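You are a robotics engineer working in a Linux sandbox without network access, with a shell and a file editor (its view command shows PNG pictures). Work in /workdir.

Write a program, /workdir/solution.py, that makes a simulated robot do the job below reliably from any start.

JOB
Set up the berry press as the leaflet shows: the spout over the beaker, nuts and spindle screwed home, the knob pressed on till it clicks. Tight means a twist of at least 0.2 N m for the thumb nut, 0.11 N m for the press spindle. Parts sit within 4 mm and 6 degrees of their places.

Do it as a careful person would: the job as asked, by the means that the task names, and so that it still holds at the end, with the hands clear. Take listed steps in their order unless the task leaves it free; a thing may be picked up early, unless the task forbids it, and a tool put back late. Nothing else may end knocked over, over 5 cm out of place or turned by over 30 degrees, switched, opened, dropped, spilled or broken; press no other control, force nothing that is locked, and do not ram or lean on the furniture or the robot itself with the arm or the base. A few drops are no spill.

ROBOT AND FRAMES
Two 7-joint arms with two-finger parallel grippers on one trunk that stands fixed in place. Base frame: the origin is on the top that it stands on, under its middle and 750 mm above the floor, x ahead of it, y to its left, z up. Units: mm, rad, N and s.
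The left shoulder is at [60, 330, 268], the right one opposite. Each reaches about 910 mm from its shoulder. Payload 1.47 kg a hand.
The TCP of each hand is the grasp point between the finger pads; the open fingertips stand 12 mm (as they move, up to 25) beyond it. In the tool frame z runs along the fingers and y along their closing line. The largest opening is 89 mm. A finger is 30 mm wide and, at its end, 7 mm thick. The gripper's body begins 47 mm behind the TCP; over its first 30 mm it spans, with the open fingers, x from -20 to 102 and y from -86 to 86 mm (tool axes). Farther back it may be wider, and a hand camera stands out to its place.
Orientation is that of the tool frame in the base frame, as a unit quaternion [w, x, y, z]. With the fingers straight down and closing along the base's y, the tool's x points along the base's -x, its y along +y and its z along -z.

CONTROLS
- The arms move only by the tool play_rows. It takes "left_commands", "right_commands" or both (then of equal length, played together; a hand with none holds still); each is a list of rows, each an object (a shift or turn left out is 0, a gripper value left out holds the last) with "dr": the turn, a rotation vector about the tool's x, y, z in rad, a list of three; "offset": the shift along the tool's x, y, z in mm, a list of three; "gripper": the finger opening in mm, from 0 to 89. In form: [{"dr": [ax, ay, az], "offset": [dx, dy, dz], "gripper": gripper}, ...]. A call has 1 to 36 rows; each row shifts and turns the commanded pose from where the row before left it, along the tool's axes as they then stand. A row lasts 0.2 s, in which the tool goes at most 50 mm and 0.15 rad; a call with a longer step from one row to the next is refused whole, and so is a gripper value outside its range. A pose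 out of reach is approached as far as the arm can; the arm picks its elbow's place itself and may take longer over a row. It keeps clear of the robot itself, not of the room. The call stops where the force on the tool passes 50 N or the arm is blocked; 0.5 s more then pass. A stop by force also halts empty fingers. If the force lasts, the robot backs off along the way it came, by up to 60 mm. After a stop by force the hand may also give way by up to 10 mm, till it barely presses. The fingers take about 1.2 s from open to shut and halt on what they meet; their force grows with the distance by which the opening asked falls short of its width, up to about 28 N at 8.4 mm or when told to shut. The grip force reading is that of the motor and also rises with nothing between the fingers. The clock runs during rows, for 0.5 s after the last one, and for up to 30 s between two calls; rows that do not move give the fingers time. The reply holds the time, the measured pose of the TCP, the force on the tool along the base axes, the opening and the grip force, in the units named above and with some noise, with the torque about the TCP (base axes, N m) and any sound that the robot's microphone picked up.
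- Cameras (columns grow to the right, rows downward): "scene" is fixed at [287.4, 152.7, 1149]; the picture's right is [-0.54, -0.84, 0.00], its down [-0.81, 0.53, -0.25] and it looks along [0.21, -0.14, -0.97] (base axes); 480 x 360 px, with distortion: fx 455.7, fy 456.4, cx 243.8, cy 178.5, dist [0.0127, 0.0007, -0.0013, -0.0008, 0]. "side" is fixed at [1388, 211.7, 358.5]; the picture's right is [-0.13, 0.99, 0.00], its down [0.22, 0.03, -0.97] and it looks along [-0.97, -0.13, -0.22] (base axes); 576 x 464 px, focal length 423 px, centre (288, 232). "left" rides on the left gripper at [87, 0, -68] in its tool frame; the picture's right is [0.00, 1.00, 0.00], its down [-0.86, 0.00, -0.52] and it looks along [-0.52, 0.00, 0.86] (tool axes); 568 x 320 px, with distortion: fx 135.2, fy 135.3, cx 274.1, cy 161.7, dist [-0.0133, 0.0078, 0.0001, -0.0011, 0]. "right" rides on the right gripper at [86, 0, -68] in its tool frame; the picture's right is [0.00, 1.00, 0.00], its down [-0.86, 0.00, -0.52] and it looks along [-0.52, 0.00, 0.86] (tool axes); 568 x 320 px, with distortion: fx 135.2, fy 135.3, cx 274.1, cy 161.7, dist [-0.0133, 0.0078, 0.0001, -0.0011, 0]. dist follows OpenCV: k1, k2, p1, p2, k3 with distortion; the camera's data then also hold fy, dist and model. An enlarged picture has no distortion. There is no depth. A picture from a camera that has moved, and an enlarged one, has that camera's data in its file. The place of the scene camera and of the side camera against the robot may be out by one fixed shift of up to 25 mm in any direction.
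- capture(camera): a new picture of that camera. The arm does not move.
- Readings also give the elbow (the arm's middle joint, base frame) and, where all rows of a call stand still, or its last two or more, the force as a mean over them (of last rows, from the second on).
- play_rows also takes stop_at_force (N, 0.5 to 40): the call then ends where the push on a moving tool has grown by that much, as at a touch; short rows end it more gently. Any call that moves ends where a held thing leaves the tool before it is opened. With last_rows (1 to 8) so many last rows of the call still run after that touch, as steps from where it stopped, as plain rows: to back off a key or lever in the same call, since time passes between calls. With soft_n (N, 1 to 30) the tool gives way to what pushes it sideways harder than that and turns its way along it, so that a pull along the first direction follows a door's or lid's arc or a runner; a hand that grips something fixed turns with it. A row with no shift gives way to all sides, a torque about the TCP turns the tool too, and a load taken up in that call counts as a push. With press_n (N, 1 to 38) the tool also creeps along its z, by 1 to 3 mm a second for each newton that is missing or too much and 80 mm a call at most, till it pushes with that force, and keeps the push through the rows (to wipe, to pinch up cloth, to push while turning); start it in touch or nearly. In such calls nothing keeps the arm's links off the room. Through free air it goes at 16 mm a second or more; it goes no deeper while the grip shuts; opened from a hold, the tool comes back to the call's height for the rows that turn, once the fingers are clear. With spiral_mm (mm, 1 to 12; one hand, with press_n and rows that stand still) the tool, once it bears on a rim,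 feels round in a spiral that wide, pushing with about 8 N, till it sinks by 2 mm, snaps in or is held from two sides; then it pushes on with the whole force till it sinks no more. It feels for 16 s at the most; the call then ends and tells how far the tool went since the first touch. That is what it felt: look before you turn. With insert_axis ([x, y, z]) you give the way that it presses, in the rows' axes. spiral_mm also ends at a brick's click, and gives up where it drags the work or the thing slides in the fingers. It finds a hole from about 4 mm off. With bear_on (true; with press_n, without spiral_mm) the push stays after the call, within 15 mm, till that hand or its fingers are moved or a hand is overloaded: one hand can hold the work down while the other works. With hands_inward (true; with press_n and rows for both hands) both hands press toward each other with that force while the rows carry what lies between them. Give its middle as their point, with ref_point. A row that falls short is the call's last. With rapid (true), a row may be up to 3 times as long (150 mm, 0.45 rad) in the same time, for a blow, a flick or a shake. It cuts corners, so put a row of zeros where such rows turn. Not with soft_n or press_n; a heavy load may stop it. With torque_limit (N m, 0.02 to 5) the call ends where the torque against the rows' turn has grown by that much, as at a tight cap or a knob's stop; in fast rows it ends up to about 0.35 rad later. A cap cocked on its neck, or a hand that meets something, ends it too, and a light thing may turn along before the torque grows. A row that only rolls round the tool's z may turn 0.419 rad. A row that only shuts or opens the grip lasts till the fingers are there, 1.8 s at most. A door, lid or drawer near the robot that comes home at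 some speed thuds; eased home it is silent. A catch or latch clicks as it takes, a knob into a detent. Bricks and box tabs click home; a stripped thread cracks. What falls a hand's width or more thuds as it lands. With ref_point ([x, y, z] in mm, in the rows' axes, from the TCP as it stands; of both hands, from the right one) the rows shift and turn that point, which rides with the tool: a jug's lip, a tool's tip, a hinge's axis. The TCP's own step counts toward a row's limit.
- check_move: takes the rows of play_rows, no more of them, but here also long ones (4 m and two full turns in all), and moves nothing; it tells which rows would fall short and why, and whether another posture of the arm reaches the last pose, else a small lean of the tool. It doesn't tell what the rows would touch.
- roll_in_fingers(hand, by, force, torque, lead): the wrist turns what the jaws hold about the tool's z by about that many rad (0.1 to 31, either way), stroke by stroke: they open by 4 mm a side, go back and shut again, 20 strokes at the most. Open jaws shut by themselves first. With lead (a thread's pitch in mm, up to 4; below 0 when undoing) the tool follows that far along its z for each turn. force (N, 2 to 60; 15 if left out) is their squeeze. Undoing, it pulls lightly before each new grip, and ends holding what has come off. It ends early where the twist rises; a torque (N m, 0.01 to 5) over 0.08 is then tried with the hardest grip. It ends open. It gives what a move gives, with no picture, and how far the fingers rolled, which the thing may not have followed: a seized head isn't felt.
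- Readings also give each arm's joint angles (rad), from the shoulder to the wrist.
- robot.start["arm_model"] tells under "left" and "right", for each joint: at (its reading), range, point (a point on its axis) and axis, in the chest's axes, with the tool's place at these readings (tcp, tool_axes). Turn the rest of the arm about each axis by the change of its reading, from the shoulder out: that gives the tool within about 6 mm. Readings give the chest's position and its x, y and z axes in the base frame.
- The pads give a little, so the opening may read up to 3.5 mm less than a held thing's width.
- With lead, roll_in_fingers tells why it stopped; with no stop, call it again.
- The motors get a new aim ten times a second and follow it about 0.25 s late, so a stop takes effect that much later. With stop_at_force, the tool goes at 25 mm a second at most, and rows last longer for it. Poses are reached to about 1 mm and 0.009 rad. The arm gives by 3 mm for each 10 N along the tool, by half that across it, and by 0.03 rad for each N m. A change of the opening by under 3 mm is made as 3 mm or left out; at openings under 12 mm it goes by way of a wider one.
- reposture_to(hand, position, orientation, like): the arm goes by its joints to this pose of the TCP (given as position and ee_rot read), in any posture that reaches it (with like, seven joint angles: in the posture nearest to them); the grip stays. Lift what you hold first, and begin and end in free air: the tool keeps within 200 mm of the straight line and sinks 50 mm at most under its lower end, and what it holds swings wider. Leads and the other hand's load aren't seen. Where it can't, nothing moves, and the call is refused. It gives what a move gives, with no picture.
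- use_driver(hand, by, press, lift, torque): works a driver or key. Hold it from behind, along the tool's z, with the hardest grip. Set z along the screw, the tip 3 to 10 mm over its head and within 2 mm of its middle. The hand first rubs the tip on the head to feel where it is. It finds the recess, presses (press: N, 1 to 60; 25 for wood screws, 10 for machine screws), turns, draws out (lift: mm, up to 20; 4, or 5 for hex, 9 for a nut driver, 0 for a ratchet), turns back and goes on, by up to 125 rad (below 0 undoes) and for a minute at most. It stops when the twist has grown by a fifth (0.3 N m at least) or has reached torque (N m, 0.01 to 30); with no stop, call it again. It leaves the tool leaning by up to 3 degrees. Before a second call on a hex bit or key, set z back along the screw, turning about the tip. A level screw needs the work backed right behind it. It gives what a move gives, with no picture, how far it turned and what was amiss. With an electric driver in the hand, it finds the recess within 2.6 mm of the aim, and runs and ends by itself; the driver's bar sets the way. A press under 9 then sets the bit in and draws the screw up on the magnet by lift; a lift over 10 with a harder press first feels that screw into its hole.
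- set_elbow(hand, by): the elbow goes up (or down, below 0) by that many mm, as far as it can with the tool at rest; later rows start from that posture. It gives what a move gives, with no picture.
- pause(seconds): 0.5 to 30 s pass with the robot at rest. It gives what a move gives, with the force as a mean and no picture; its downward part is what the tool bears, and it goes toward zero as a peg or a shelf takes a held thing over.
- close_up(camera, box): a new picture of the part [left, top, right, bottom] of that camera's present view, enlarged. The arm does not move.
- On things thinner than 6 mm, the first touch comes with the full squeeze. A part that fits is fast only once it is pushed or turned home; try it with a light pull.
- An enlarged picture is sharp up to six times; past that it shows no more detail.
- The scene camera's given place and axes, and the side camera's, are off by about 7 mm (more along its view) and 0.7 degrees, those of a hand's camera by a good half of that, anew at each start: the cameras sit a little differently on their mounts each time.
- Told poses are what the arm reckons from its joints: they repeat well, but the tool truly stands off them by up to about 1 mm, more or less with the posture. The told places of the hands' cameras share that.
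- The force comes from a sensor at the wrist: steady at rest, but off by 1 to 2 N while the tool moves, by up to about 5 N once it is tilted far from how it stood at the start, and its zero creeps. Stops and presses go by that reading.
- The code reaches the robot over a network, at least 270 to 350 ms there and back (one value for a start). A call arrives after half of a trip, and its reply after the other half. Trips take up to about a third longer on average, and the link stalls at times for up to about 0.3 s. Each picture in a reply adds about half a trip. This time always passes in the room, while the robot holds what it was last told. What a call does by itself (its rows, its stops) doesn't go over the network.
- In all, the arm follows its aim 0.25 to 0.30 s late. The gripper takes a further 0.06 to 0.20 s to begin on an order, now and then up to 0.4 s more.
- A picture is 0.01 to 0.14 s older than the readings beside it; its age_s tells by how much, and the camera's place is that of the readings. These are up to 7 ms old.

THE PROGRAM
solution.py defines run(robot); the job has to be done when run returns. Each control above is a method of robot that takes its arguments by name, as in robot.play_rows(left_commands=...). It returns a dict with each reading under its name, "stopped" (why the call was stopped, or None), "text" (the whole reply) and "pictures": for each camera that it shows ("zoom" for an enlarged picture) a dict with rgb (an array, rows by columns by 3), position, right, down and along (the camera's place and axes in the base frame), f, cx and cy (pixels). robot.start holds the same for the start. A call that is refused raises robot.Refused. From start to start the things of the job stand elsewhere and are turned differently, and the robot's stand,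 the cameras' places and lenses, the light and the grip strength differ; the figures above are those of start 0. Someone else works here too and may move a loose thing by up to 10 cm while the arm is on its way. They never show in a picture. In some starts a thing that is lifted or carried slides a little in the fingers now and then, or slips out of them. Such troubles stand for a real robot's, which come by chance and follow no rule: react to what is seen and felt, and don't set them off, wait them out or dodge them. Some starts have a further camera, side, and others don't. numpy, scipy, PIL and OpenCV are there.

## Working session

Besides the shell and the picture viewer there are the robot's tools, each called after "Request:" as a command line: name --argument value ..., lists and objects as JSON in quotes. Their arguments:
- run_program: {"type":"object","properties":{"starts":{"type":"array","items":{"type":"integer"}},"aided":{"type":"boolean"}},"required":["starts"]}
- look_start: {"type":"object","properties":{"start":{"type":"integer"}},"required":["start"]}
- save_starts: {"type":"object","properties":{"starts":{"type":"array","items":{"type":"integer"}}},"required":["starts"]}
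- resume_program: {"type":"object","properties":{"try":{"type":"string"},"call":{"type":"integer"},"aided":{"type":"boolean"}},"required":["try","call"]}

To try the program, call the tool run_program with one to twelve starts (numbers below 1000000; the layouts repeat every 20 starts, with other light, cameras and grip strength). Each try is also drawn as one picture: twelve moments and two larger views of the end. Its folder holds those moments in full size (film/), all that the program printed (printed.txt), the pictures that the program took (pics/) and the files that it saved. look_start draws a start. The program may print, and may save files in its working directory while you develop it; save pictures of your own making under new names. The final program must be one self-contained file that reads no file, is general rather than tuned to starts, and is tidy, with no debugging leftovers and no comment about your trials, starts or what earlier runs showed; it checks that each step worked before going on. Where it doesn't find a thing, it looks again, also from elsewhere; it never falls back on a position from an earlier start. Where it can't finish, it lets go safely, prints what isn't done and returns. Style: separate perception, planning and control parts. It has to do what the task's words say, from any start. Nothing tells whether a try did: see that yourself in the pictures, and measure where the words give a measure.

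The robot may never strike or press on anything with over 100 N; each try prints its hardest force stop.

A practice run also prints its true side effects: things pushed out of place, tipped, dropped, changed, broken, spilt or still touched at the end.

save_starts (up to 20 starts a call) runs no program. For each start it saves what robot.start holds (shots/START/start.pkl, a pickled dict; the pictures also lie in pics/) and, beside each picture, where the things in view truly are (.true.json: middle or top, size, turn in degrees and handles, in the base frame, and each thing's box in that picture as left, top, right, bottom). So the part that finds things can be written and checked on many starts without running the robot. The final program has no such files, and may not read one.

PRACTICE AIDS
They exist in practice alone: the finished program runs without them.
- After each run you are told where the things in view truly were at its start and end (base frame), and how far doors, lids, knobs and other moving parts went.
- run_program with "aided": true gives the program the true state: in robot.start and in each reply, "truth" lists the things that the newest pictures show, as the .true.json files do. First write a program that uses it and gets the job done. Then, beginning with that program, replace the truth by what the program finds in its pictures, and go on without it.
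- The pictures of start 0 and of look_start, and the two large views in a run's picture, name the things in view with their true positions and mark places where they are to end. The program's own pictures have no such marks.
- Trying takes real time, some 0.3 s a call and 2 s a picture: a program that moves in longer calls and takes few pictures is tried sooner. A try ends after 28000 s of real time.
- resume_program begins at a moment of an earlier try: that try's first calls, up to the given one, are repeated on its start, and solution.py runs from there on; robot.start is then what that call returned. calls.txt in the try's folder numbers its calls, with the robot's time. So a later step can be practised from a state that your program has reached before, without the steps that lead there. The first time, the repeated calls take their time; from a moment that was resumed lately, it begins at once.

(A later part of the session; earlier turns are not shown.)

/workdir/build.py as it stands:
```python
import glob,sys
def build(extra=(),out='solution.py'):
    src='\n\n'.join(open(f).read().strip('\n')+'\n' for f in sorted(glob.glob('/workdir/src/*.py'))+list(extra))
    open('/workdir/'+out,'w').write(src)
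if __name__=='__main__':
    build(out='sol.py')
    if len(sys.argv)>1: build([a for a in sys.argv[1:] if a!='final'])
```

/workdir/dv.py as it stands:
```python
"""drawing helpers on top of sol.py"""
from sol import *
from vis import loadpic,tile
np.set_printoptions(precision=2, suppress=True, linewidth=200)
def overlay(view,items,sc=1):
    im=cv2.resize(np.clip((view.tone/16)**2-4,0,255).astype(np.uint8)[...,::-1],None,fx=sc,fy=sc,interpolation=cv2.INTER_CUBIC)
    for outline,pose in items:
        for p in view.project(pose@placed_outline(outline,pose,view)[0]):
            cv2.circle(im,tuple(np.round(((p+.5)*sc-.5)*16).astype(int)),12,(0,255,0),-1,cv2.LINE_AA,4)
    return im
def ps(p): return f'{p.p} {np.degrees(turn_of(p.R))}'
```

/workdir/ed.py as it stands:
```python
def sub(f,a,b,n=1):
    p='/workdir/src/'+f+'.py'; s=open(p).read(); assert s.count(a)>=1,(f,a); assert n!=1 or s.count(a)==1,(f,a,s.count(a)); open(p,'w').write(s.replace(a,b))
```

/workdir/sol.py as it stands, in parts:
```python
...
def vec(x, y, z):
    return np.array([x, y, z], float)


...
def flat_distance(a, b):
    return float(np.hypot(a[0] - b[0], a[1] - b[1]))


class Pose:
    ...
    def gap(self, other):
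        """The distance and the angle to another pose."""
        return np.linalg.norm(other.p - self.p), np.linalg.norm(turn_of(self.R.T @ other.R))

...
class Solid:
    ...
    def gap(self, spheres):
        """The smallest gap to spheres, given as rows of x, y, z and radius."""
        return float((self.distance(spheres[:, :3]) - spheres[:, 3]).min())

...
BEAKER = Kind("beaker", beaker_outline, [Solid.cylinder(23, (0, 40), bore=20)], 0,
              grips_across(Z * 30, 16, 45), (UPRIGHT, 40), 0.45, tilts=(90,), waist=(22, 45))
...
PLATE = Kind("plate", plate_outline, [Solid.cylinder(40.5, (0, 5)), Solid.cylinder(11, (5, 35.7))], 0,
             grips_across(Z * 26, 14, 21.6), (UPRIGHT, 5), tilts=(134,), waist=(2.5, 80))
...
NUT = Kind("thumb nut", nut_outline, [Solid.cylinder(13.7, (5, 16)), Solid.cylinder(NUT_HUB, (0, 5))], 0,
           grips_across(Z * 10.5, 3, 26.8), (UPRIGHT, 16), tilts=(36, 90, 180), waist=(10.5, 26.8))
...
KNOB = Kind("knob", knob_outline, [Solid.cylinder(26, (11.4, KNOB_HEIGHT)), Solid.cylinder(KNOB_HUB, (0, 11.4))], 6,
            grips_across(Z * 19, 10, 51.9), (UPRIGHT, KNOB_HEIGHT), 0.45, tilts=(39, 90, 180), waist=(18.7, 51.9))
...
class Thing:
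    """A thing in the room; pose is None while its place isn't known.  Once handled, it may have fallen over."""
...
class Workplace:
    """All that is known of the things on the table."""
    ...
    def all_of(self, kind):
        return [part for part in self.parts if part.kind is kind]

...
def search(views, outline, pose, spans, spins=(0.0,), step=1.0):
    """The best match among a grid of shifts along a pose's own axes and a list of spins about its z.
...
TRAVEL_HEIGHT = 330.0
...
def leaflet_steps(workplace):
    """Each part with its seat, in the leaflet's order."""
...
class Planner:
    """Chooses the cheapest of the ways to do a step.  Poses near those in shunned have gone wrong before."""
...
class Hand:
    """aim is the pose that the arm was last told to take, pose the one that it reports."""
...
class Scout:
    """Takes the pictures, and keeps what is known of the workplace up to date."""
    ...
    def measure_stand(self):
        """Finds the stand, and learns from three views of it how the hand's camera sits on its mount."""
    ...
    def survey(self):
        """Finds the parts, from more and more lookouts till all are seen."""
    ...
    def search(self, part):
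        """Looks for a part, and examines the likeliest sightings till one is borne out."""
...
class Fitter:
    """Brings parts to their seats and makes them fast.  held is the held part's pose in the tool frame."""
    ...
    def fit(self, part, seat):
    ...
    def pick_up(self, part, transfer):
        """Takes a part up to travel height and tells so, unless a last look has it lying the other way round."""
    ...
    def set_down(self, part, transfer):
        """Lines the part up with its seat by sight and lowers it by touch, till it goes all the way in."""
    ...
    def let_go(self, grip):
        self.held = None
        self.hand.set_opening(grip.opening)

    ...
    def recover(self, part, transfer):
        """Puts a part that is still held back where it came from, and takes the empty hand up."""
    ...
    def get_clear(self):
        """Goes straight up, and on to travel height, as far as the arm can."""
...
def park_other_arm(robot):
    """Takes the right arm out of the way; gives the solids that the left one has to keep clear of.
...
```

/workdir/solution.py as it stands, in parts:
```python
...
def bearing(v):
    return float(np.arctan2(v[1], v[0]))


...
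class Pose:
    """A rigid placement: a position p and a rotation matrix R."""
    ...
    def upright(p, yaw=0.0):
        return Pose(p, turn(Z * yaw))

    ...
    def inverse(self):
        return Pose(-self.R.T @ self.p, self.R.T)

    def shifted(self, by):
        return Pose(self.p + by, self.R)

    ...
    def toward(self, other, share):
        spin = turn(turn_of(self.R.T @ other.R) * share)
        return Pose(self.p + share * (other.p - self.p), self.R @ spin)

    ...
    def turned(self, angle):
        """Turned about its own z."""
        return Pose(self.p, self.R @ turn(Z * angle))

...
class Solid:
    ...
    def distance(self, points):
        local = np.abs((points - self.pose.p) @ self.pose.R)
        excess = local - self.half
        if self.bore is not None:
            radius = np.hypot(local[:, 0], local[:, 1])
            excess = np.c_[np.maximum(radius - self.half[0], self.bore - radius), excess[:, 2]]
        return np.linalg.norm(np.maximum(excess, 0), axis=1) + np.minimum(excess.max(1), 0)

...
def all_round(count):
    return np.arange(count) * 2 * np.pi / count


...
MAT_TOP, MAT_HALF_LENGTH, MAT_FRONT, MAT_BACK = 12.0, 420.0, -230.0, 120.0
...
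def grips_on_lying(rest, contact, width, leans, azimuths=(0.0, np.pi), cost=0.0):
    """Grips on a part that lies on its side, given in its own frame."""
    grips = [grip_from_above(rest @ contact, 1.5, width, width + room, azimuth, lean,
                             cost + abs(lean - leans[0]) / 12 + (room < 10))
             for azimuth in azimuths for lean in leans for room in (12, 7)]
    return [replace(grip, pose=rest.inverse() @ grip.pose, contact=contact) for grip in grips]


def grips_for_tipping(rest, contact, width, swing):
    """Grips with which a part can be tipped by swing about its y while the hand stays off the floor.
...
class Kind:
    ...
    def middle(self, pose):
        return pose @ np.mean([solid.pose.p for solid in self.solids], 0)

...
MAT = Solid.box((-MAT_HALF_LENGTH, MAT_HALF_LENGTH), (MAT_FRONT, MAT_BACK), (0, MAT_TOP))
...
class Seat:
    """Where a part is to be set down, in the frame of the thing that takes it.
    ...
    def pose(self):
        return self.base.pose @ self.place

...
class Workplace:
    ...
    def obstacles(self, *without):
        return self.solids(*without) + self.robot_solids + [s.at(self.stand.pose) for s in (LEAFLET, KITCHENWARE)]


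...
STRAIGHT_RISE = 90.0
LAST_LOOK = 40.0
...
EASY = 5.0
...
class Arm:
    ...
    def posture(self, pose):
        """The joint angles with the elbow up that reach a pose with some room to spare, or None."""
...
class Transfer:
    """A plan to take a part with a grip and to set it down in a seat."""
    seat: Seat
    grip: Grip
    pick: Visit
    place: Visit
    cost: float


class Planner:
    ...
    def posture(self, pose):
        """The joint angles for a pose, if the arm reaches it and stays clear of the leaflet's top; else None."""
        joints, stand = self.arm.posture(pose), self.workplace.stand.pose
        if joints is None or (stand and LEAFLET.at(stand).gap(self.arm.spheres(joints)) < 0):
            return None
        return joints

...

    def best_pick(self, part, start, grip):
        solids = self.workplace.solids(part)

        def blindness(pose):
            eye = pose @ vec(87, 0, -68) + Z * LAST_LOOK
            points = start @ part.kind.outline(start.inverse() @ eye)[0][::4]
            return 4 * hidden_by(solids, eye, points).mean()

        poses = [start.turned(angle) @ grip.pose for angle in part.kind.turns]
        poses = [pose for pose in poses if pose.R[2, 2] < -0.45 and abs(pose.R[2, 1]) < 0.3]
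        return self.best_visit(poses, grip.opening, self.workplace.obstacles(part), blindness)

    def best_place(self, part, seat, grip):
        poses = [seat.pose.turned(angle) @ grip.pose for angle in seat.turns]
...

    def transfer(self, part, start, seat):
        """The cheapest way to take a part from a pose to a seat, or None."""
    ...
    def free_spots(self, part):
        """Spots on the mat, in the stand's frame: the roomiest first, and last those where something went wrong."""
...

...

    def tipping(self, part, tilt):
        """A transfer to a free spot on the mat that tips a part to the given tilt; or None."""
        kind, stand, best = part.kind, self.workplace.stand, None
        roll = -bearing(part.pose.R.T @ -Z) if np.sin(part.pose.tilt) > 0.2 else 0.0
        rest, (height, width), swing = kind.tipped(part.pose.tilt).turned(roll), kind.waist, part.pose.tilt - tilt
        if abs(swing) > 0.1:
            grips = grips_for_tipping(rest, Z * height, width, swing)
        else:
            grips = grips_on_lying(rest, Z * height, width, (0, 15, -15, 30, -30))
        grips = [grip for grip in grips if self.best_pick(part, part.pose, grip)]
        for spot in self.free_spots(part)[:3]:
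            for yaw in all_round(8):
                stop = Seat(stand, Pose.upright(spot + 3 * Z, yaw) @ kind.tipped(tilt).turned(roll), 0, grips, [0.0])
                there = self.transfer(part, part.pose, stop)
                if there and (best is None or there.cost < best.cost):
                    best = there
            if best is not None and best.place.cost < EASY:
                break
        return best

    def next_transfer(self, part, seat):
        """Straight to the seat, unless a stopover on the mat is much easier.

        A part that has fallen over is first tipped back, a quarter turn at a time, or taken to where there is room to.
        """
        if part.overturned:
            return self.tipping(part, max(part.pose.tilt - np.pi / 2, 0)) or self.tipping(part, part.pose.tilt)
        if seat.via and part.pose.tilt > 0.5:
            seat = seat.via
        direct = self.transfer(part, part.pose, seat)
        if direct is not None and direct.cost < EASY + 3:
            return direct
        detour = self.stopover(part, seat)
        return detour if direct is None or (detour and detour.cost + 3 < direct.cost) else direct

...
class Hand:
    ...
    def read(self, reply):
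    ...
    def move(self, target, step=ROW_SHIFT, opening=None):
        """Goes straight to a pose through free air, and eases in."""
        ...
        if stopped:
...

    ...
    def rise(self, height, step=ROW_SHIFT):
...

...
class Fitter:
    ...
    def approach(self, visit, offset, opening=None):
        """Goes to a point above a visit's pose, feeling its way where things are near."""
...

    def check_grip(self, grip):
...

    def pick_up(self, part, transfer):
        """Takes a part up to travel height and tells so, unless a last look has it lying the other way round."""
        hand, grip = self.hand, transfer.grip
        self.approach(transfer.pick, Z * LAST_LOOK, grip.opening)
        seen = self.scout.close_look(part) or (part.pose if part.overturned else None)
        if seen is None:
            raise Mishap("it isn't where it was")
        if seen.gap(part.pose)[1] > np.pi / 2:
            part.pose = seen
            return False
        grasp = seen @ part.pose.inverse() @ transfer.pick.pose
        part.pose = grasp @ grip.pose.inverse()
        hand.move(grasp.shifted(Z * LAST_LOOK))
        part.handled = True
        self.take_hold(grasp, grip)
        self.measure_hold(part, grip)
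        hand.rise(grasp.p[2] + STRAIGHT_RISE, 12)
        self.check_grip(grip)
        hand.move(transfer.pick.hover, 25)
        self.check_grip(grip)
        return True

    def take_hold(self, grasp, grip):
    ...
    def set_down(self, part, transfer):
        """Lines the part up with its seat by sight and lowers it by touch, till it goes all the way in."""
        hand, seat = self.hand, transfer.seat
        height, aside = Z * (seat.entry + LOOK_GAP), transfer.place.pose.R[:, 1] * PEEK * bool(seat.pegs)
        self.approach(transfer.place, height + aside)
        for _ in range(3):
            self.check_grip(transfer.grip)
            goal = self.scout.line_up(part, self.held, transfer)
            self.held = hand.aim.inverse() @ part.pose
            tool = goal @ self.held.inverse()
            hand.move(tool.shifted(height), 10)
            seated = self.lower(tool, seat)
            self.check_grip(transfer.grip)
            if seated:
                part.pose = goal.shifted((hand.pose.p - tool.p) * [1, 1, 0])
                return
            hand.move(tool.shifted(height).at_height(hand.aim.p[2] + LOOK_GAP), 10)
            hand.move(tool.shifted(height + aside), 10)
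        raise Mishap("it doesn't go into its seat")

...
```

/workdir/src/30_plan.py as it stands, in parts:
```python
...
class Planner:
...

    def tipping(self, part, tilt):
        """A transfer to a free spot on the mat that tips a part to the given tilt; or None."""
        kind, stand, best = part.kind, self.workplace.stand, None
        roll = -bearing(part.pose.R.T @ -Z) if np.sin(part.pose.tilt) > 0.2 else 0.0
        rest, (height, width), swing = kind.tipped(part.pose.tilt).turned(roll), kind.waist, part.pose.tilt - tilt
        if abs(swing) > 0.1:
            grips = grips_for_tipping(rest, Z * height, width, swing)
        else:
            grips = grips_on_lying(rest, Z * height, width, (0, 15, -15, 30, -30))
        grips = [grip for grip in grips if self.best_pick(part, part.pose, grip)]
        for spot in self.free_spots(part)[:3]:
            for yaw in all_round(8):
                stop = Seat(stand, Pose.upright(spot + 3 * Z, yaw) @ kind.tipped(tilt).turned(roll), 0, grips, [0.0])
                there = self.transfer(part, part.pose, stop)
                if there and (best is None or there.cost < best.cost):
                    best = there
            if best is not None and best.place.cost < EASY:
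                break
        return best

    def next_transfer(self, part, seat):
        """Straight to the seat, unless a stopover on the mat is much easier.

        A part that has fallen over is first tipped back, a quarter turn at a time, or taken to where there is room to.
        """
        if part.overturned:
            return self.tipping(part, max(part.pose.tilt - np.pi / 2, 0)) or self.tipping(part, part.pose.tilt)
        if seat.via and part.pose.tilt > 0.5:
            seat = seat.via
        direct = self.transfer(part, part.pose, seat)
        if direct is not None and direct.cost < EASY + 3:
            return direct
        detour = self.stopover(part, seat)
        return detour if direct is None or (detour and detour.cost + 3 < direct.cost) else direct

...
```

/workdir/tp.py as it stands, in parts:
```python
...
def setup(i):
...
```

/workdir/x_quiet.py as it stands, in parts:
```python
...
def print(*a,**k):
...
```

View /workdir/tmp/n309.png

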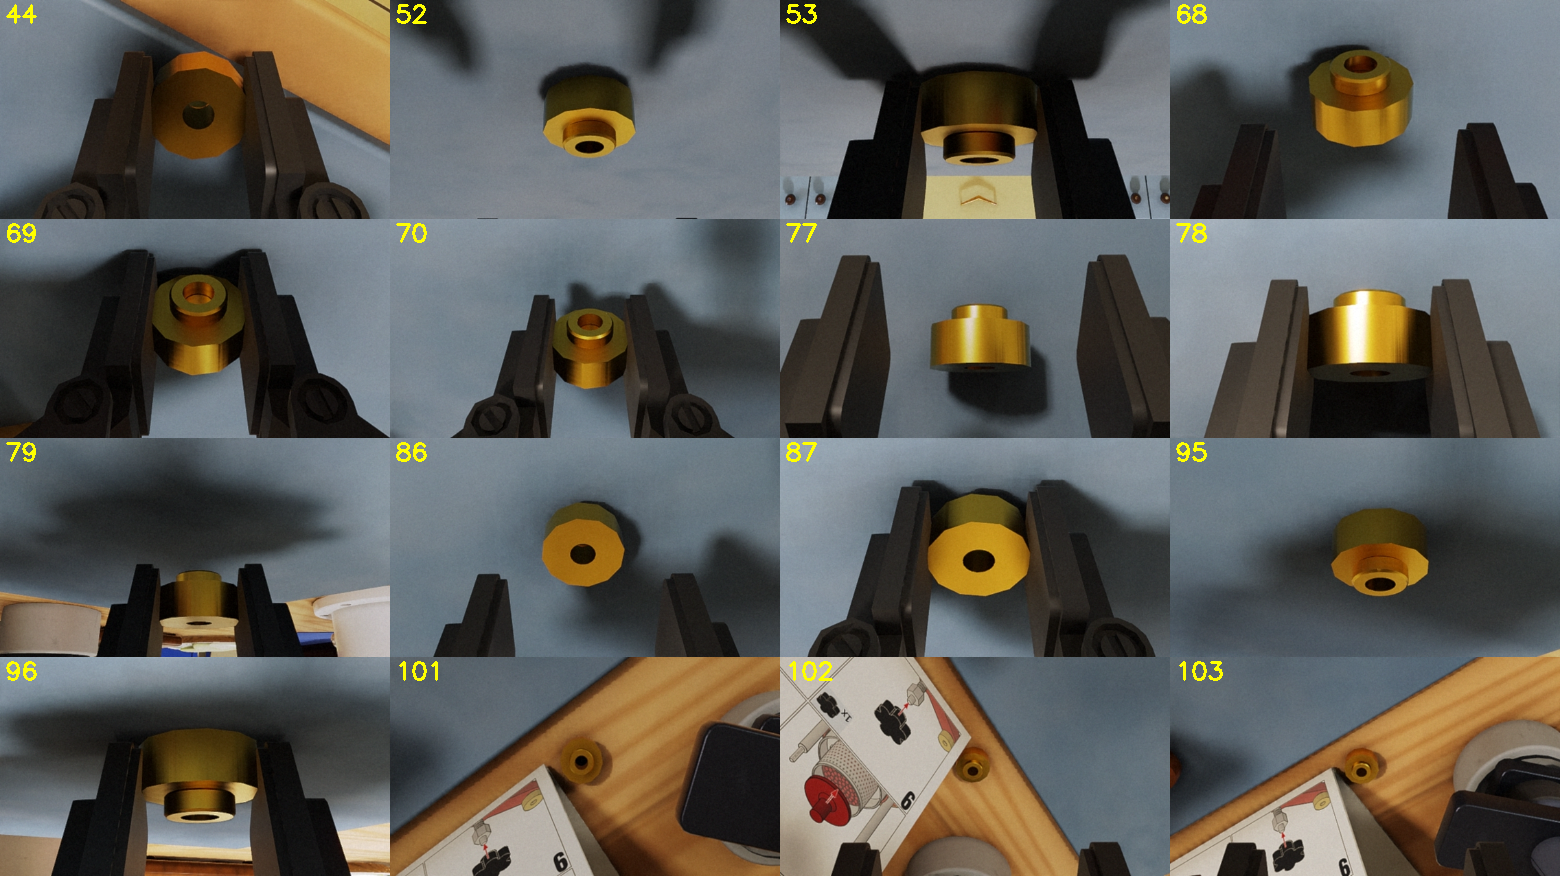

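```bash
cd /workdir; grep -ln "def tipping" src/*.py; sed -n 1203,1256p solution.py; python3 - <<'E'
import glob,os
from ed import sub
pl=os.path.basename([p for p in glob.glob('src/*.py') if 'def tipping' in open(p).read()][0])[:-3]
sub(pl,'''    """A plan to take a part with a grip and to set it down in a seat."""
    seat: Seat
    grip: Grip
    pick: Visit
    place: Visit
    cost: float
''','''    """A plan to take a part with a grip and to set it down in a seat, which in_place is right where it lies."""
    seat: Seat
    grip: Grip
    pick: Visit
    place: Visit
    cost: float
    in_place: bool = False
''')
sub(pl,'''    def best_pick(self, part, start, grip):
        solids''','''    def best_pick(self, part, start, grip, turns=None):
        solids''')
sub(pl,'''        poses = [start.turned(angle) @ grip.pose for angle in part.kind.turns]
        poses = [pose for pose in poses if pose.R[2, 2] < -0.45''','''        poses = [start.turned(angle) @ grip.pose for angle in turns or part.kind.turns]
        poses = [pose for pose in poses if pose.R[2, 2] < -0.45''')
sub(pl,'''        """A transfer to a free spot on the mat that tips a part to the given tilt; or None."""
''','''        """A transfer that tips a part to the given tilt, where it lies or else at a free spot on the mat; or None."""
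''')
sub(pl,'''        grips = [grip for grip in grips if self.best_pick(part, part.pose, grip)]
        for spot in self.free_spots(part)[:3]:
            for yaw in all_round(8):
                stop = Seat(stand, Pose.upright(spot + 3 * Z, yaw) @ kind.tipped(tilt).turned(roll), 0, grips, [0.0])
''','''        grips = [grip for grip in grips if self.best_pick(part, part.pose, grip)]
        tipped = kind.tipped(tilt).turned(roll).shifted(3 * Z)
        in_place = abs(swing) > 0.1 and self.tipping_in_place(part, tipped, grips)
        if in_place:
            return in_place
        for spot in self.free_spots(part)[:3]:
            for yaw in all_round(8):
                stop = Seat(stand, Pose.upright(spot, yaw) @ tipped, 0, grips, [0.0])
''')
sub(pl,'''    def next_transfer(self, part, seat):
''','''    def tipping_in_place(self, part, tipped, grips):
        """A transfer that only swings a part about the fingers' closing line, if it lies well inside the mat."""
        stand, best = self.workplace.stand, None
        spot = (stand.pose.inverse() @ part.kind.middle(part.pose)) * [1, 1, 0] + Z * MAT_TOP
        room = min(solid.distance(stand.pose @ spot) for solid in self.workplace.obstacles(part))
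        if min(room, *(MAT.half - np.abs(spot - MAT.pose.p))[:2]) < part.kind.radius + 15:
            return None
        for grip in sorted(grips, key=lambda grip: grip.cost):
            if best is not None and grip.cost + 0.5 * best.place.cost >= best.cost:
                break
            for angle in part.kind.turns:
                pick = self.best_pick(part, part.pose, grip, [angle])
                if pick is None:
                    continue
                yaw = bearing(pick.pose.R[:, 1]) - bearing((stand.pose @ tipped @ grip.pose).R[:, 1])
                stop = Seat(stand, Pose.upright(spot, yaw) @ tipped, 0, [grip], [0.0])
                place = self.best_place(part, stop, grip)
                cost = grip.cost + pick.cost + place.cost if place else np.inf
                if cost < (best.cost if best else 4 * EASY) and self.leads_smoothly(pick.pose, place.pose):
                    best = Transfer(stop, grip, pick, place, cost, in_place=True)
        return best

    def leads_smoothly(self, first, last):
        """Whether the arm can follow the straight way between two poses with no jump of a joint."""
        postures = [self.posture(first.toward(last, share).shifted(Z * LAST_LOOK)) for share in np.linspace(0, 1, 7)]
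        return all(joints is not None for joints in postures) and np.abs(np.diff(postures, axis=0)).max() < 0.6

    def next_transfer(self, part, seat):
''')
sub('60_job','''        """Takes a part up to travel height and tells so, unless a last look has it lying the other way round."""''',
'''        """Takes a part up and tells so, unless a last look has it lying the other way round."""''')
sub('60_job','''        hand.rise(grasp.p[2] + STRAIGHT_RISE, 12)
        self.check_grip(grip)
        hand.move(transfer.pick.hover, 25)
        self.check_grip(grip)
        return True
''','''        hand.rise(grasp.p[2] + (LAST_LOOK if transfer.in_place else STRAIGHT_RISE), 12)
        self.check_grip(grip)
        if not transfer.in_place:
            hand.move(transfer.pick.hover, 25)
            self.check_grip(grip)
        return True
''')
sub('60_job','''        self.approach(transfer.place, height + aside)
''','''        if transfer.in_place:
            hand.move(transfer.place.pose.shifted(Z * LAST_LOOK))
        else:
            self.approach(transfer.place, height + aside)
''')
E
python3 build.py final; awk 'length>120' solution.py; sed -n 109,156p solution.py; grep -n "def setup" -A22 tp.py
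```

```text
src/30_plan.py
class Arm:
    """The kinematics of one arm, and the room that its links take."""

    def __init__(self, start, side):
        model, chest = start["arm_model"][side], Pose(start["chest position"], np.array(start["chest axes"], float).T)
        self.given = np.array(model["at"], float)
        self.limits = np.array(model["range"], float)
        self.points = chest @ model["point"]
        self.axes = np.array([unit(chest.R @ axis) for axis in np.array(model["axis"], float)])
        self.tool = chest @ Pose(model["tcp"], np.array(model["tool_axes"], float).T)
        self.shoulder = self.points[0]
        self.sense = np.sign(self.axes[0][2])
        self.span = np.linalg.norm(self.points[3] - self.shoulder) + np.linalg.norm(self.points[5] - self.points[3])

    def forward(self, joints):
        """The tool's pose, and a point and the axis of each joint."""
        moved, points, axes = Pose(), [], []
        for point, axis, angle in zip(self.points, self.axes, joints - self.given):
            points.append(moved @ point)
            axes.append(moved.R @ axis)
            R = turn(axis * angle)
            moved = moved @ Pose(point - R @ point, R)
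        return moved @ self.tool, np.array(points), np.array(axes)

    def posture(self, pose):
        """The joint angles with the elbow up that reach a pose with some room to spare, or None."""
        wrist = pose.p - 270 * pose.R[:, 2]
        if np.linalg.norm(wrist - self.shoulder) > self.span + 80:
            return None
        out = bearing(wrist - self.shoulder)
        roll = wrap(out - bearing(np.cross(Z, pose.R[:, 1])))
        joints = np.array([self.sense * out, 0.3, 0, 1.3, 0, 1.4, self.sense * roll])
        for _ in range(30):
            tool, points, axes = self.forward(joints)
            error = np.r_[(pose.p - tool.p) / 300, turn_of(pose.R @ tool.R.T), -0.3 * joints[2]]
            if np.abs(error).max() < 5e-4:
                joints[6] = wrap(joints[6])
                stretch = np.linalg.norm(points[5] - self.shoulder)
                return joints if abs(joints[6]) < WRIST_LIMIT and stretch < self.span - 6 and joints[3] > 0.4 else None
            J = np.vstack([np.cross(axes, tool.p - points).T / 300, axes.T, 0.3 * np.eye(7)[2]])
            step = J.T @ np.linalg.solve(J @ J.T + 1e-4 * np.eye(7), error)
            joints = joints + step * min(1, 0.5 / np.abs(step).max())
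            joints[:6] = np.clip(joints[:6], self.limits[:6, 0] + 0.1, self.limits[:6, 1] - 0.1)
        return None

    def spheres(self, joints):
        """The upper arm bulges inward near the shoulder; the elbow and the wrist bulge outward."""
        _, points, axes = self.forward(joints)
        along, inward = unit(points[2] - points[1]), self.sense * axes
        upper = [np.r_[points[1] + s * along + side * inward[1], radius] for s, side, radius in UPPER_ARM]
        lower = [points[3] + share * (points[5] - points[3]) for share in np.linspace(0, 1, 6)]
        lower += [points[3] - 60 * inward[3], points[5] - 60 * inward[5], points[6]]
        return np.vstack([upper, np.c_[lower, np.full(len(lower), 42.0)]])

class Solid:
    """A box, or a cylinder along its own z with an optional bore, for clearance and for hiding."""

    def __init__(self, pose, half, bore=None):
        self.pose, self.half, self.bore = pose, np.array(half, float), bore

    @staticmethod
    def box(xs, ys, zs):
        bounds = np.sort(np.array([xs, ys, zs], float), axis=1)
        return Solid(Pose(bounds.mean(1)), np.diff(bounds, axis=1)[:, 0] / 2)

    @staticmethod
    def cylinder(radius, zs, x=0.0, y=0.0, bore=-np.inf):
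        return Solid(Pose((x, y, np.mean(zs))), (radius, radius, (zs[1] - zs[0]) / 2), bore)

    def at(self, pose):
        return Solid(pose @ self.pose, self.half, self.bore)

    def distance(self, points):
        local = np.abs((points - self.pose.p) @ self.pose.R)
        excess = local - self.half
        if self.bore is not None:
            radius = np.hypot(local[:, 0], local[:, 1])
            excess = np.c_[np.maximum(radius - self.half[0], self.bore - radius), excess[:, 2]]
        return np.linalg.norm(np.maximum(excess, 0), axis=1) + np.minimum(excess.max(1), 0)

    def gap(self, spheres):
        """The smallest gap to spheres, given as rows of x, y, z and radius."""
        return float((self.distance(spheres[:, :3]) - spheres[:, 3]).min())

    def hides(self, eye, points):
        """Which of the points lie behind this solid as seen from the eye."""
        start = (eye - self.pose.p) @ self.pose.R
        ray = (points - eye) @ self.pose.R + 1e-9
        low, high = (-self.half - start) / ray, (self.half - start) / ray
        enter = np.maximum(np.minimum(low, high).max(-1), 0)
        leave = np.minimum(np.maximum(low, high).min(-1), 0.99)
        if self.bore is None:
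            return enter < leave
        square = (ray[:, :2] ** 2).sum(1)
        middle = -(ray[:, :2] @ start[:2]) / square
        miss = start[:2] @ start[:2] - square * middle ** 2
        outer, inner = (np.sqrt(np.maximum(r ** 2 - miss, 0) / square) for r in (self.half[0], max(self.bore, 0)))
        enter, leave = np.maximum(enter, middle - outer), np.minimum(leave, middle + outer)
        return (enter < leave) & ((enter < middle - inner) | (leave > middle + inner))


def hidden_by(solids, eye, points):
18:def setup(i):
19-    s=pickle.load(open(f'shots/{i}/start.pkl','rb')); W=layout(i)
20-    chest=Pose(s['chest position'],np.array(s['chest axes']).T)
21-    A=Arm(s,'left'); B=Arm(s,'right')
22-    q=np.array([0.777,-0.297,-2.772,1.03,-0.106,1.831,0.059])
23-    W.robot_solids=[Solid.cylinder(r,(z-r,z+r),x,y) for x,y,z,r in B.spheres(q)[:6]]+[Solid.cylinder(63,(0,320),60,-330),Solid.cylinder(35,(0,1200),25,0),Solid.cylinder(60,(0,120),25,0)]
24-    return W,Planner(A,W)
25-def plan_all(W,P,show=5):
26-    out=[]
27-    for n,(part,seat) in enumerate(leaflet_steps(W)):
28-      for k in range(4):
29-        r=P.next_transfer(part,seat)
30-        if r is None: out.append(f'{part.kind.name[-4:]} NONE'); part.pose=seat.pose; break
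31-        stop=r.seat is not seat and r.seat is not seat.via
32-        if stop or r.grip.cost+r.pick.cost+r.place.cost>show: out.append(f'{part.kind.name[-4:]} {"STOP" if stop else ""} w{r.grip.width:.0f}/{r.grip.opening:.0f} lean {np.degrees(np.arccos(-r.pick.pose.R[2,2])):.0f} {r.grip.cost:.1f}+{r.pick.cost:.1f}+{r.place.cost:.1f}')
33-        part.pose=r.place.pose@r.grip.pose.inverse()
34-        if r.seat is seat: break
35-      else: out.append('LOOP')
36-      if seat.thread: part.pose=part.pose.shifted(-Z*seat.thread.travel)
37-    return out
38-if __name__=='__main__':
39-  for i in map(int,sys.argv[1:]):
40-    W,P=setup(i); t=time.time()
```

```bash
cd /workdir; cat > tz.py <<'E'
from tp import *
import time
rng=np.random.default_rng(int(sys.argv[1]))
W,P=setup(9)
steps=leaflet_steps(W)
for part,seat in steps[:6]:
    part.pose=seat.pose; part.fitted=True
nut,seat=steps[6]
st=W.stand.pose
cases=[(NUT,180,(614,200)),(NUT,90,(594,215)),(NUT,180,(250,-170)),(NUT,90,(256,-145))] if sys.argv[1]=='0' else []
for _ in range(7):
    k,t=[(NUT,180),(NUT,90),(NUT,36),(KNOB,180),(KNOB,39),(BEAKER,90),(PLATE,134)][rng.integers(7)]
    p=st@vec(rng.choice([-1,1])*rng.uniform(170,330),rng.uniform(-130,20),0)
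    cases.append((k,t,p[:2]))
for k,t,xy in cases:
    part=Thing(k,Pose.upright(vec(*xy,MAT_TOP),rng.uniform(-3,3))@k.tipped(np.radians(t)),True)
    old=W.parts; W.parts=[p for p in old if p is not nut]+[part]
    t0=time.time(); r=P.next_transfer(part,seat); dt=time.time()-t0
    if r is None: print(k.name,t,np.round(xy),'NONE',round(dt,1))
    else:
        end=r.place.pose@r.grip.pose.inverse()
        print(k.name,t,np.round(xy),'in_place' if r.in_place else 'carry','cost %.1f+%.1f+%.1f'%(r.grip.cost,r.pick.cost,r.place.cost),'lean %d->%d'%tuple(np.degrees(np.arccos(-v.pose.R[2,2])) for v in (r.pick,r.place)),'turn %d'%np.degrees(r.pick.pose.gap(r.place.pose)[1]),'shift %d'%flat_distance(k.middle(end),k.middle(part.pose)),'tilt %d'%np.degrees(end.tilt),'%.1fs'%dt,flush=True)
    W.parts=old
E
head -3 tp.py; (timeout 280 python3 tz.py 0 > tmp/z0.txt 2>&1 &) ; timeout 280 python3 tz.py 1 > tmp/z1.txt 2>&1; sleep 20; cat tmp/z0.txt tmp/z1.txt
```

```text
from dv import *
import pickle,json,time,sys
NAMES={'juice beaker':BEAKER,'juice pan':PAN,'currant basket':BASKET,'pressing plate':PLATE,'cross beam':BEAM,'thumb nut':NUT,'press spindle':SPINDLE,'star knob':KNOB}
Traceback (most recent call last):
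  File "/workdir/tz.py", line 18, in <module>
    t0=time.time(); r=P.next_transfer(part,seat); dt=time.time()-t0
                      ~~~~~~~~~~~~~~~^^^^^^^^^^^
  File "/workdir/sol.py", line 1452, in next_transfer
    return self.tipping(part, max(part.pose.tilt - np.pi / 2, 0)) or self.tipping(part, part.pose.tilt)
           ~~~~~~~~~~~~^^^^^^^^^^^^^^^^^^^^^^^^^^^^^^^^^^^^^^^^^^
  File "/workdir/sol.py", line 1406, in tipping
    in_place = abs(swing) > 0.1 and self.tipping_in_place(part, tipped, grips)
                                    ~~~~~~~~~~~~~~~~~~~~~^^^^^^^^^^^^^^^^^^^^^
  File "/workdir/sol.py", line 1423, in tipping_in_place
    room = min(solid.distance(stand.pose @ spot) for solid in self.workplace.obstacles(part))
  File "/workdir/sol.py", line 1423, in <genexpr>
    room = min(solid.distance(stand.pose @ spot) for solid in self.workplace.obstacles(part))
               ~~~~~~~~~~~~~~^^^^^^^^^^^^^^^^^^^
  File "/workdir/sol.py", line 133, in distance
    return np.linalg.norm(np.maximum(excess, 0), axis=1) + np.minimum(excess.max(1), 0)
           ~~~~~~~~~~~~~~^^^^^^^^^^^^^^^^^^^^^^^^^^^^^^^
numpy.exceptions.AxisError: axis 1 is out of bounds for array of dimension 1
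Traceback (most recent call last):
  File "/workdir/tz.py", line 18, in <module>
    t0=time.time(); r=P.next_transfer(part,seat); dt=time.time()-t0
                      ~~~~~~~~~~~~~~~^^^^^^^^^^^
  File "/workdir/sol.py", line 1452, in next_transfer
    return self.tipping(part, max(part.pose.tilt - np.pi / 2, 0)) or self.tipping(part, part.pose.tilt)
           ~~~~~~~~~~~~^^^^^^^^^^^^^^^^^^^^^^^^^^^^^^^^^^^^^^^^^^
  File "/workdir/sol.py", line 1406, in tipping
    in_place = abs(swing) > 0.1 and self.tipping_in_place(part, tipped, grips)
                                    ~~~~~~~~~~~~~~~~~~~~~^^^^^^^^^^^^^^^^^^^^^
  File "/workdir/sol.py", line 1423, in tipping_in_place
    room = min(solid.distance(stand.pose @ spot) for solid in self.workplace.obstacles(part))
  File "/workdir/sol.py", line 1423, in <genexpr>
    room = min(solid.distance(stand.pose @ spot) for solid in self.workplace.obstacles(part))
               ~~~~~~~~~~~~~~^^^^^^^^^^^^^^^^^^^
  File "/workdir/sol.py", line 133, in distance
    return np.linalg.norm(np.maximum(excess, 0), axis=1) + np.minimum(excess.max(1), 0)
           ~~~~~~~~~~~~~~^^^^^^^^^^^^^^^^^^^^^^^^^^^^^^^
numpy.exceptions.AxisError: axis 1 is out of bounds for array of dimension 1
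```

```bash
cd /workdir; python3 - <<'E'
from ed import sub
sub('30_plan','''        room = min(solid.distance(stand.pose @ spot) for solid in self.workplace.obstacles(part))
''','''        room = np.min([solid.distance(stand.pose @ [spot]) for solid in self.workplace.obstacles(part)])
''')
E
python3 build.py final; (timeout 280 python3 tz.py 0 > tmp/z0.txt 2>&1 &) ; timeout 280 python3 tz.py 1 > tmp/z1.txt 2>&1; timeout 200 bash -c 'while pgrep -f "tz.py 0" | grep -qv $$; do sleep 2; pgrep -f "^python3 tz.py" >/dev/null || break; done'; cat tmp/z0.txt tmp/z1.txt
```

```text
thumb nut 180 [614 200] in_place cost 3.5+0.6+1.3 lean 35->54 turn 90 shift 4 tilt 89 4.7s
thumb nut 90 [594 215] in_place cost 2.3+1.0+3.6 lean 35->54 turn 89 shift 0 tilt 0 2.0s
thumb nut 180 [ 250 -170] carry cost 4.0+0.6+0.1 lean 54->35 turn 100 shift 523 tilt 90 34.5s
thumb nut 90 [ 256 -145] carry cost 1.3+2.1+1.7 lean 35->54 turn 116 shift 506 tilt 0 6.3s
beaker 90 [635. 134.] carry cost 0.0+0.1+0.0 lean 0->0 turn 39 shift 64 tilt 90 1.4s
thumb nut 180 [ 179. -137.] carry cost 4.0+0.6+0.1 lean 54->35 turn 95 shift 554 tilt 90 25.1s
knob 180 [701. 222.] carry cost 2.3+0.6+0.2 lean 54->35 turn 120 shift 84 tilt 90 12.1s
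beaker 90 [599. 179.] carry cost 0.0+0.0+0.0 lean 0->0 turn 5 shift 30 tilt 90 2.0s
thumb nut 90 [596. 204.] carry cost 3.0+2.5+2.5 lean 37->54 turn 148 shift 22 tilt 0 5.1s
thumb nut 180 [ 226. -170.] carry cost 4.0+0.5+0.1 lean 54->35 turn 101 shift 540 tilt 90 31.0s
beaker 90 [ 247. -198.] in_place cost 0.5+5.2+1.1 lean 56->35 turn 90 shift 0 tilt 0 5.7s
thumb nut 180 [ 310. -114.] in_place cost 3.3+0.1+0.6 lean 35->54 turn 89 shift 3 tilt 90 4.6s
plate 134 [259. -92.] carry cost 0.0+0.0+0.8 lean 37->54 turn 95 shift 468 tilt 44 14.1s
```

```bash
cd /workdir; python3 - <<'E'
s=open('src/30_plan.py').read()
a=s.index('    def tipping(self, part, tilt):'); b=s.index('    def leads_smoothly(')
s=s[:a]+'''    def ways_to_tip(self, part, tilt):
        """The grips within reach that bring a fallen part to a tilt, and the pose that it then has over a spot."""
        kind = part.kind
        roll = -bearing(part.pose.R.T @ -Z) if np.sin(part.pose.tilt) > 0.2 else 0.0
        rest, (height, width), swing = kind.tipped(part.pose.tilt).turned(roll), kind.waist, part.pose.tilt - tilt
        if abs(swing) > 0.1:
            grips = grips_for_tipping(rest, Z * height, width, swing)
        else:
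            grips = grips_on_lying(rest, Z * height, width, (0, 15, -15, 30, -30))
        return [grip for grip in grips if self.best_pick(part, part.pose, grip)], kind.tipped(tilt).turned(roll)

    def stop_at(self, spot, yaw, tipped, grips):
        return Seat(self.workplace.stand, Pose.upright(spot + 3 * Z, yaw) @ tipped, 0, grips, [0.0])

    def tipping_in_place(self, part, tilt, dearest=4 * EASY):
        """A transfer that only swings a part about the fingers' closing line, where it lies on the mat; or None."""
        stand, best = self.workplace.stand.pose, None
        spot = (stand.inverse() @ part.kind.middle(part.pose)) * [1, 1, 0] + Z * MAT_TOP
        room = np.min([solid.distance(stand @ [spot]) for solid in self.workplace.obstacles(part)])
        if min(room, *(MAT.half - np.abs(spot - MAT.pose.p))[:2]) < part.kind.radius + 15:
            return None
        grips, tipped = self.ways_to_tip(part, tilt)
        for grip in sorted(grips, key=lambda grip: grip.cost):
            if best is not None and grip.cost + 0.5 * best.place.cost >= best.cost:
                break
            for pick in filter(None, (self.best_pick(part, part.pose, grip, [angle]) for angle in part.kind.turns)):
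                yaw = bearing(pick.pose.R[:, 1]) - bearing((stand @ tipped @ grip.pose).R[:, 1])
                stop = self.stop_at(spot, yaw, tipped, [grip])
                place = self.best_place(part, stop, grip)
                cost = grip.cost + pick.cost + place.cost if place else np.inf
                if cost < (best.cost if best else dearest) and self.leads_smoothly(pick.pose, place.pose):
                    best = Transfer(stop, grip, pick, place, cost, in_place=True)
        return best

    def making_room(self, part, tilt):
        """A transfer that takes a fallen part, as it lies, to where it is easily tipped in place; or None."""
        grips, lying = self.ways_to_tip(part, part.pose.tilt)
        near_first = sorted(self.free_spots(part)[:8],
                            key=lambda spot: flat_distance(self.workplace.stand.pose @ spot, self.arm.shoulder))
        for spot in near_first[:4]:
            ways = [self.transfer(part, part.pose, self.stop_at(spot, yaw, lying, grips)) for yaw in all_round(8)]
            ways = sorted(filter(None, ways), key=lambda way: way.cost)
            for way in ways if np.sin(part.pose.tilt) > 0.2 else ways[:1]:
                if self.tipping_in_place(replace(part, pose=way.seat.pose.shifted(-3 * Z)), tilt, 2 * EASY):
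                    return way
        return None

    def tipping_elsewhere(self, part, tilt):
        """A transfer to a free spot on the mat that tips a part to the given tilt on its way; or None."""
        (grips, tipped), best = self.ways_to_tip(part, tilt), None
        for spot in self.free_spots(part)[:3]:
            for yaw in all_round(8):
                there = self.transfer(part, part.pose, self.stop_at(spot, yaw, tipped, grips))
                if there and (best is None or there.cost < best.cost):
                    best = there
            if best is not None and best.place.cost < EASY:
                break
        return best

'''+s[b:]
old='''        A part that has fallen over is first tipped back, a quarter turn at a time, or taken to where there is room to.
        """
        if part.overturned:
            return self.tipping(part, max(part.pose.tilt - np.pi / 2, 0)) or self.tipping(part, part.pose.tilt)
'''
assert old in s
s=s.replace(old,'''        A part that has fallen over is first tipped back, a quarter turn at a time.  Only the pads'
        corners can hold it for that, so it is done close over the mat wherever it can be.
        """
        if part.overturned:
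            tilt = max(part.pose.tilt - np.pi / 2, 0)
            return (self.tipping_in_place(part, tilt) or self.making_room(part, tilt)
                    or self.tipping_elsewhere(part, tilt) or self.tipping_elsewhere(part, part.pose.tilt))
''')
open('src/30_plan.py','w').write(s)
E
python3 build.py final; awk 'length>120' solution.py
python3 - <<'E'
s=open('tz.py').read()
a=s.index("    t0=time.time(); r=P")
s=s[:a]+'''    out=f'{k.name} {t} {np.round(xy)}:'
    for _ in range(5):
        t0=time.time(); r=P.next_transfer(part,seat); dt=time.time()-t0
        if r is None: out+=f' NONE {dt:.0f}s'; break
        end=r.place.pose@r.grip.pose.inverse()
        out+=' | %s %.1f+%.1f+%.1f lean %d->%d to %s tilt %d %.0fs'%('INPLACE' if r.in_place else 'carry',r.grip.cost,r.pick.cost,r.place.cost,*(np.degrees(np.arccos(-v.pose.R[2,2])) for v in (r.pick,r.place)),np.round((st.inverse()@end.p)[:2]),np.degrees(end.tilt),dt)
        part.pose=end.shifted(-3*Z)
        if not part.overturned: break
    print(out,flush=True)
    W.parts=old
'''
open('tz.py','w').write(s)
E
timeout 400 python3 tz.py 0 > tmp/z0.txt 2>&1 & timeout 400 python3 tz.py 1 > tmp/z1.txt 2>&1; wait; cat tmp/z0.txt tmp/z1.txt
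```

```text
thumb nut 180 [614 200]: | INPLACE 3.5+0.6+1.3 lean 35->54 to [236. -66.] tilt 89 4s | INPLACE 1.8+0.6+1.8 lean 35->54 to [242. -64.] tilt 0 2s
thumb nut 90 [594 215]: | INPLACE 2.3+1.0+3.6 lean 35->54 to [238. -39.] tilt 0 2s
thumb nut 180 [ 250 -170]: | carry 0.0+0.0+0.0 lean 0->0 to [250. -70.] tilt 180 42s | INPLACE 3.5+0.6+1.2 lean 35->54 to [240. -73.] tilt 90 5s | INPLACE 1.8+0.6+1.8 lean 35->54 to [246. -71.] tilt 0 2s
thumb nut 90 [ 256 -145]: | carry 1.3+2.1+1.7 lean 35->54 to [250. -70.] tilt 0 42s
beaker 90 [635. 134.]: | carry 0.0+0.1+0.1 lean 0->0 to [-266.  -54.] tilt 90 51s | INPLACE 0.0+0.7+0.3 lean 56->35 to [-251.  -69.] tilt 0 2s
thumb nut 180 [ 179. -137.]: | carry 0.0+0.0+0.0 lean 0->0 to [-250.  -70.] tilt 180 31s | INPLACE 3.3+0.3+1.2 lean 35->54 to [-243.  -77.] tilt 90 9s | INPLACE 1.3+0.4+1.1 lean 35->54 to [-247.  -73.] tilt 0 2s
knob 180 [633. 239.]: | carry 0.0+0.1+0.0 lean 0->0 to [-250.  -70.] tilt 180 18s | INPLACE 1.8+0.8+0.7 lean 35->54 to [-234.  -79.] tilt 90 3s | INPLACE 0.0+0.9+0.9 lean 35->54 to [-244.  -73.] tilt 0 1s
knob 180 [700. 192.]: | carry 0.0+0.6+0.0 lean 0->0 to [-250.  -70.] tilt 180 19s | INPLACE 1.8+0.8+0.7 lean 35->54 to [-234.  -79.] tilt 90 3s | INPLACE 0.0+0.9+0.9 lean 35->54 to [-244.  -73.] tilt 0 1s
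thumb nut 36 [535. 180.]: | INPLACE 3.3+0.5+0.4 lean 48->14 to [173. -21.] tilt 0 7s
beaker 90 [ 213. -182.]: | carry 0.0+0.1+0.1 lean 0->0 to [-234.  -86.] tilt 90 36s | INPLACE 0.0+0.3+0.8 lean 35->54 to [-249.  -71.] tilt 0 2s
thumb nut 180 [ 317. -186.]: | INPLACE 3.3+0.1+0.9 lean 35->54 to [-228. -130.] tilt 90 5s | INPLACE 1.3+0.1+0.9 lean 35->54 to [-234. -127.] tilt 0 1s
knob 180 [701. 222.]: | carry 0.0+0.4+0.0 lean 0->0 to [-250.  -70.] tilt 180 22s | INPLACE 1.8+0.8+0.7 lean 35->54 to [-234.  -79.] tilt 90 4s | INPLACE 0.0+0.9+0.9 lean 35->54 to [-244.  -73.] tilt 0 1s
beaker 90 [599. 179.]: | carry 0.0+0.0+0.1 lean 0->0 to [-266.  -54.] tilt 90 54s | INPLACE 0.0+0.7+0.3 lean 56->35 to [-251.  -69.] tilt 0 3s
thumb nut 90 [596. 204.]: | carry 0.0+0.0+0.1 lean 0->0 to [-243.  -77.] tilt 90 28s | INPLACE 1.3+0.4+1.1 lean 35->54 to [-247.  -73.] tilt 0 1s
thumb nut 180 [ 226. -170.]: | carry 0.0+0.0+0.0 lean 0->0 to [-250.  -70.] tilt 180 33s | INPLACE 3.3+0.3+1.2 lean 35->54 to [-243.  -77.] tilt 90 6s | INPLACE 1.3+0.4+1.1 lean 35->54 to [-247.  -73.] tilt 0 1s
beaker 90 [ 247. -198.]: | INPLACE 0.5+5.2+1.1 lean 56->35 to [-298.  -86.] tilt 0 4s
thumb nut 180 [ 310. -114.]: | INPLACE 3.3+0.1+0.6 lean 35->54 to [-197.  -60.] tilt 90 3s | INPLACE 1.3+0.1+0.6 lean 35->54 to [-193.  -66.] tilt 0 1s
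plate 134 [259. -92.]: | carry 0.0+0.0+0.8 lean 37->54 to [250. -68.] tilt 44 51s | INPLACE 1.8+0.1+0.1 lean 19->26 to [250. -76.] tilt 0 2s
```

```bash
cd /workdir; cat > x_flip.py <<'E'
# ---- experiment: turn a part over, then let the program right it ----
_nt = Planner.next_transfer
def _n(self, part, seat):
    r = _nt(self, part, seat)
    end = r and r.place.pose @ r.grip.pose.inverse()
    print(f'> tilt {np.degrees(part.pose.tilt):.0f} at {np.round(part.pose.p)}', r and (
        f'{"INPLACE" if r.in_place else "carry"} {r.grip.cost:.1f}+{r.pick.cost:.1f}+{r.place.cost:.1f} to {np.round(end.p)} tilt {np.degrees(end.tilt):.0f}'))
    return r
Planner.next_transfer = _n
_rd = Hand.read
def _r(self, reply):
    if reply.get('heard'): print('   HEARD', reply['heard'], reply['time_s'])
    return _rd(self, reply)
Hand.read = _r
_PLAN = {(177, -190): (NUT, 0), (366, -248): (NUT, 1), (355, -187): (NUT, 0), (355, -216): (NUT, 0), (489, -96): (BEAKER, 0), (466, -98): (KNOB, 0)}
def run(robot):
    workplace, hand = Workplace(), Hand(robot, "left")
    planner = Planner(hand.arm, workplace)
    scout = Scout(hand, planner)
    fitter = Fitter(hand, planner, scout)
    try:
        workplace.robot_solids = park_other_arm(robot)
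        hand.rise(TRAVEL_HEIGHT)
        scout.measure_stand()
        scout.survey()
        b = workplace.all_of(BEAKER)[0].pose.p
        kind, k = _PLAN[min(_PLAN, key=lambda xy: np.hypot(xy[0] - b[0], xy[1] - b[1]))]
        part = sorted(workplace.all_of(kind), key=lambda p: p.pose.p[1])[k]
        print('turning over', kind.name, np.round(part.pose.p))
        for tilt in (np.pi / 2, np.pi)[:1 if kind is BEAKER else 2]:
            try:
                t = planner.tipping_in_place(part, tilt) or planner.tipping_elsewhere(part, tilt)
                if t is None:
                    print('no way to flip'); break
                if fitter.pick_up(part, t):
                    fitter.set_down(part, t)
                    fitter.let_go(t.grip)
                fitter.get_clear()
            except Mishap as m:
                print('flip:', m); fitter.recover(part, t)
            scout.search(part)
            print('flipped', t.in_place, f'tilt {np.degrees(part.pose.tilt):.0f}', 't', hand.time)
        seat = Seat(workplace.stand, Pose(planner.free_spots(part)[0]), 0, kind.grips)
        fitter.fit(part, seat)
        print('righted', hand.time)
    except (Mishap, Failure, robot.Refused) as trouble:
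        print(f"Stopped: {trouble}")
E
python3 build.py x_flip.py; python3 -c "import solution; print('ok')"
```

```text
ok
```

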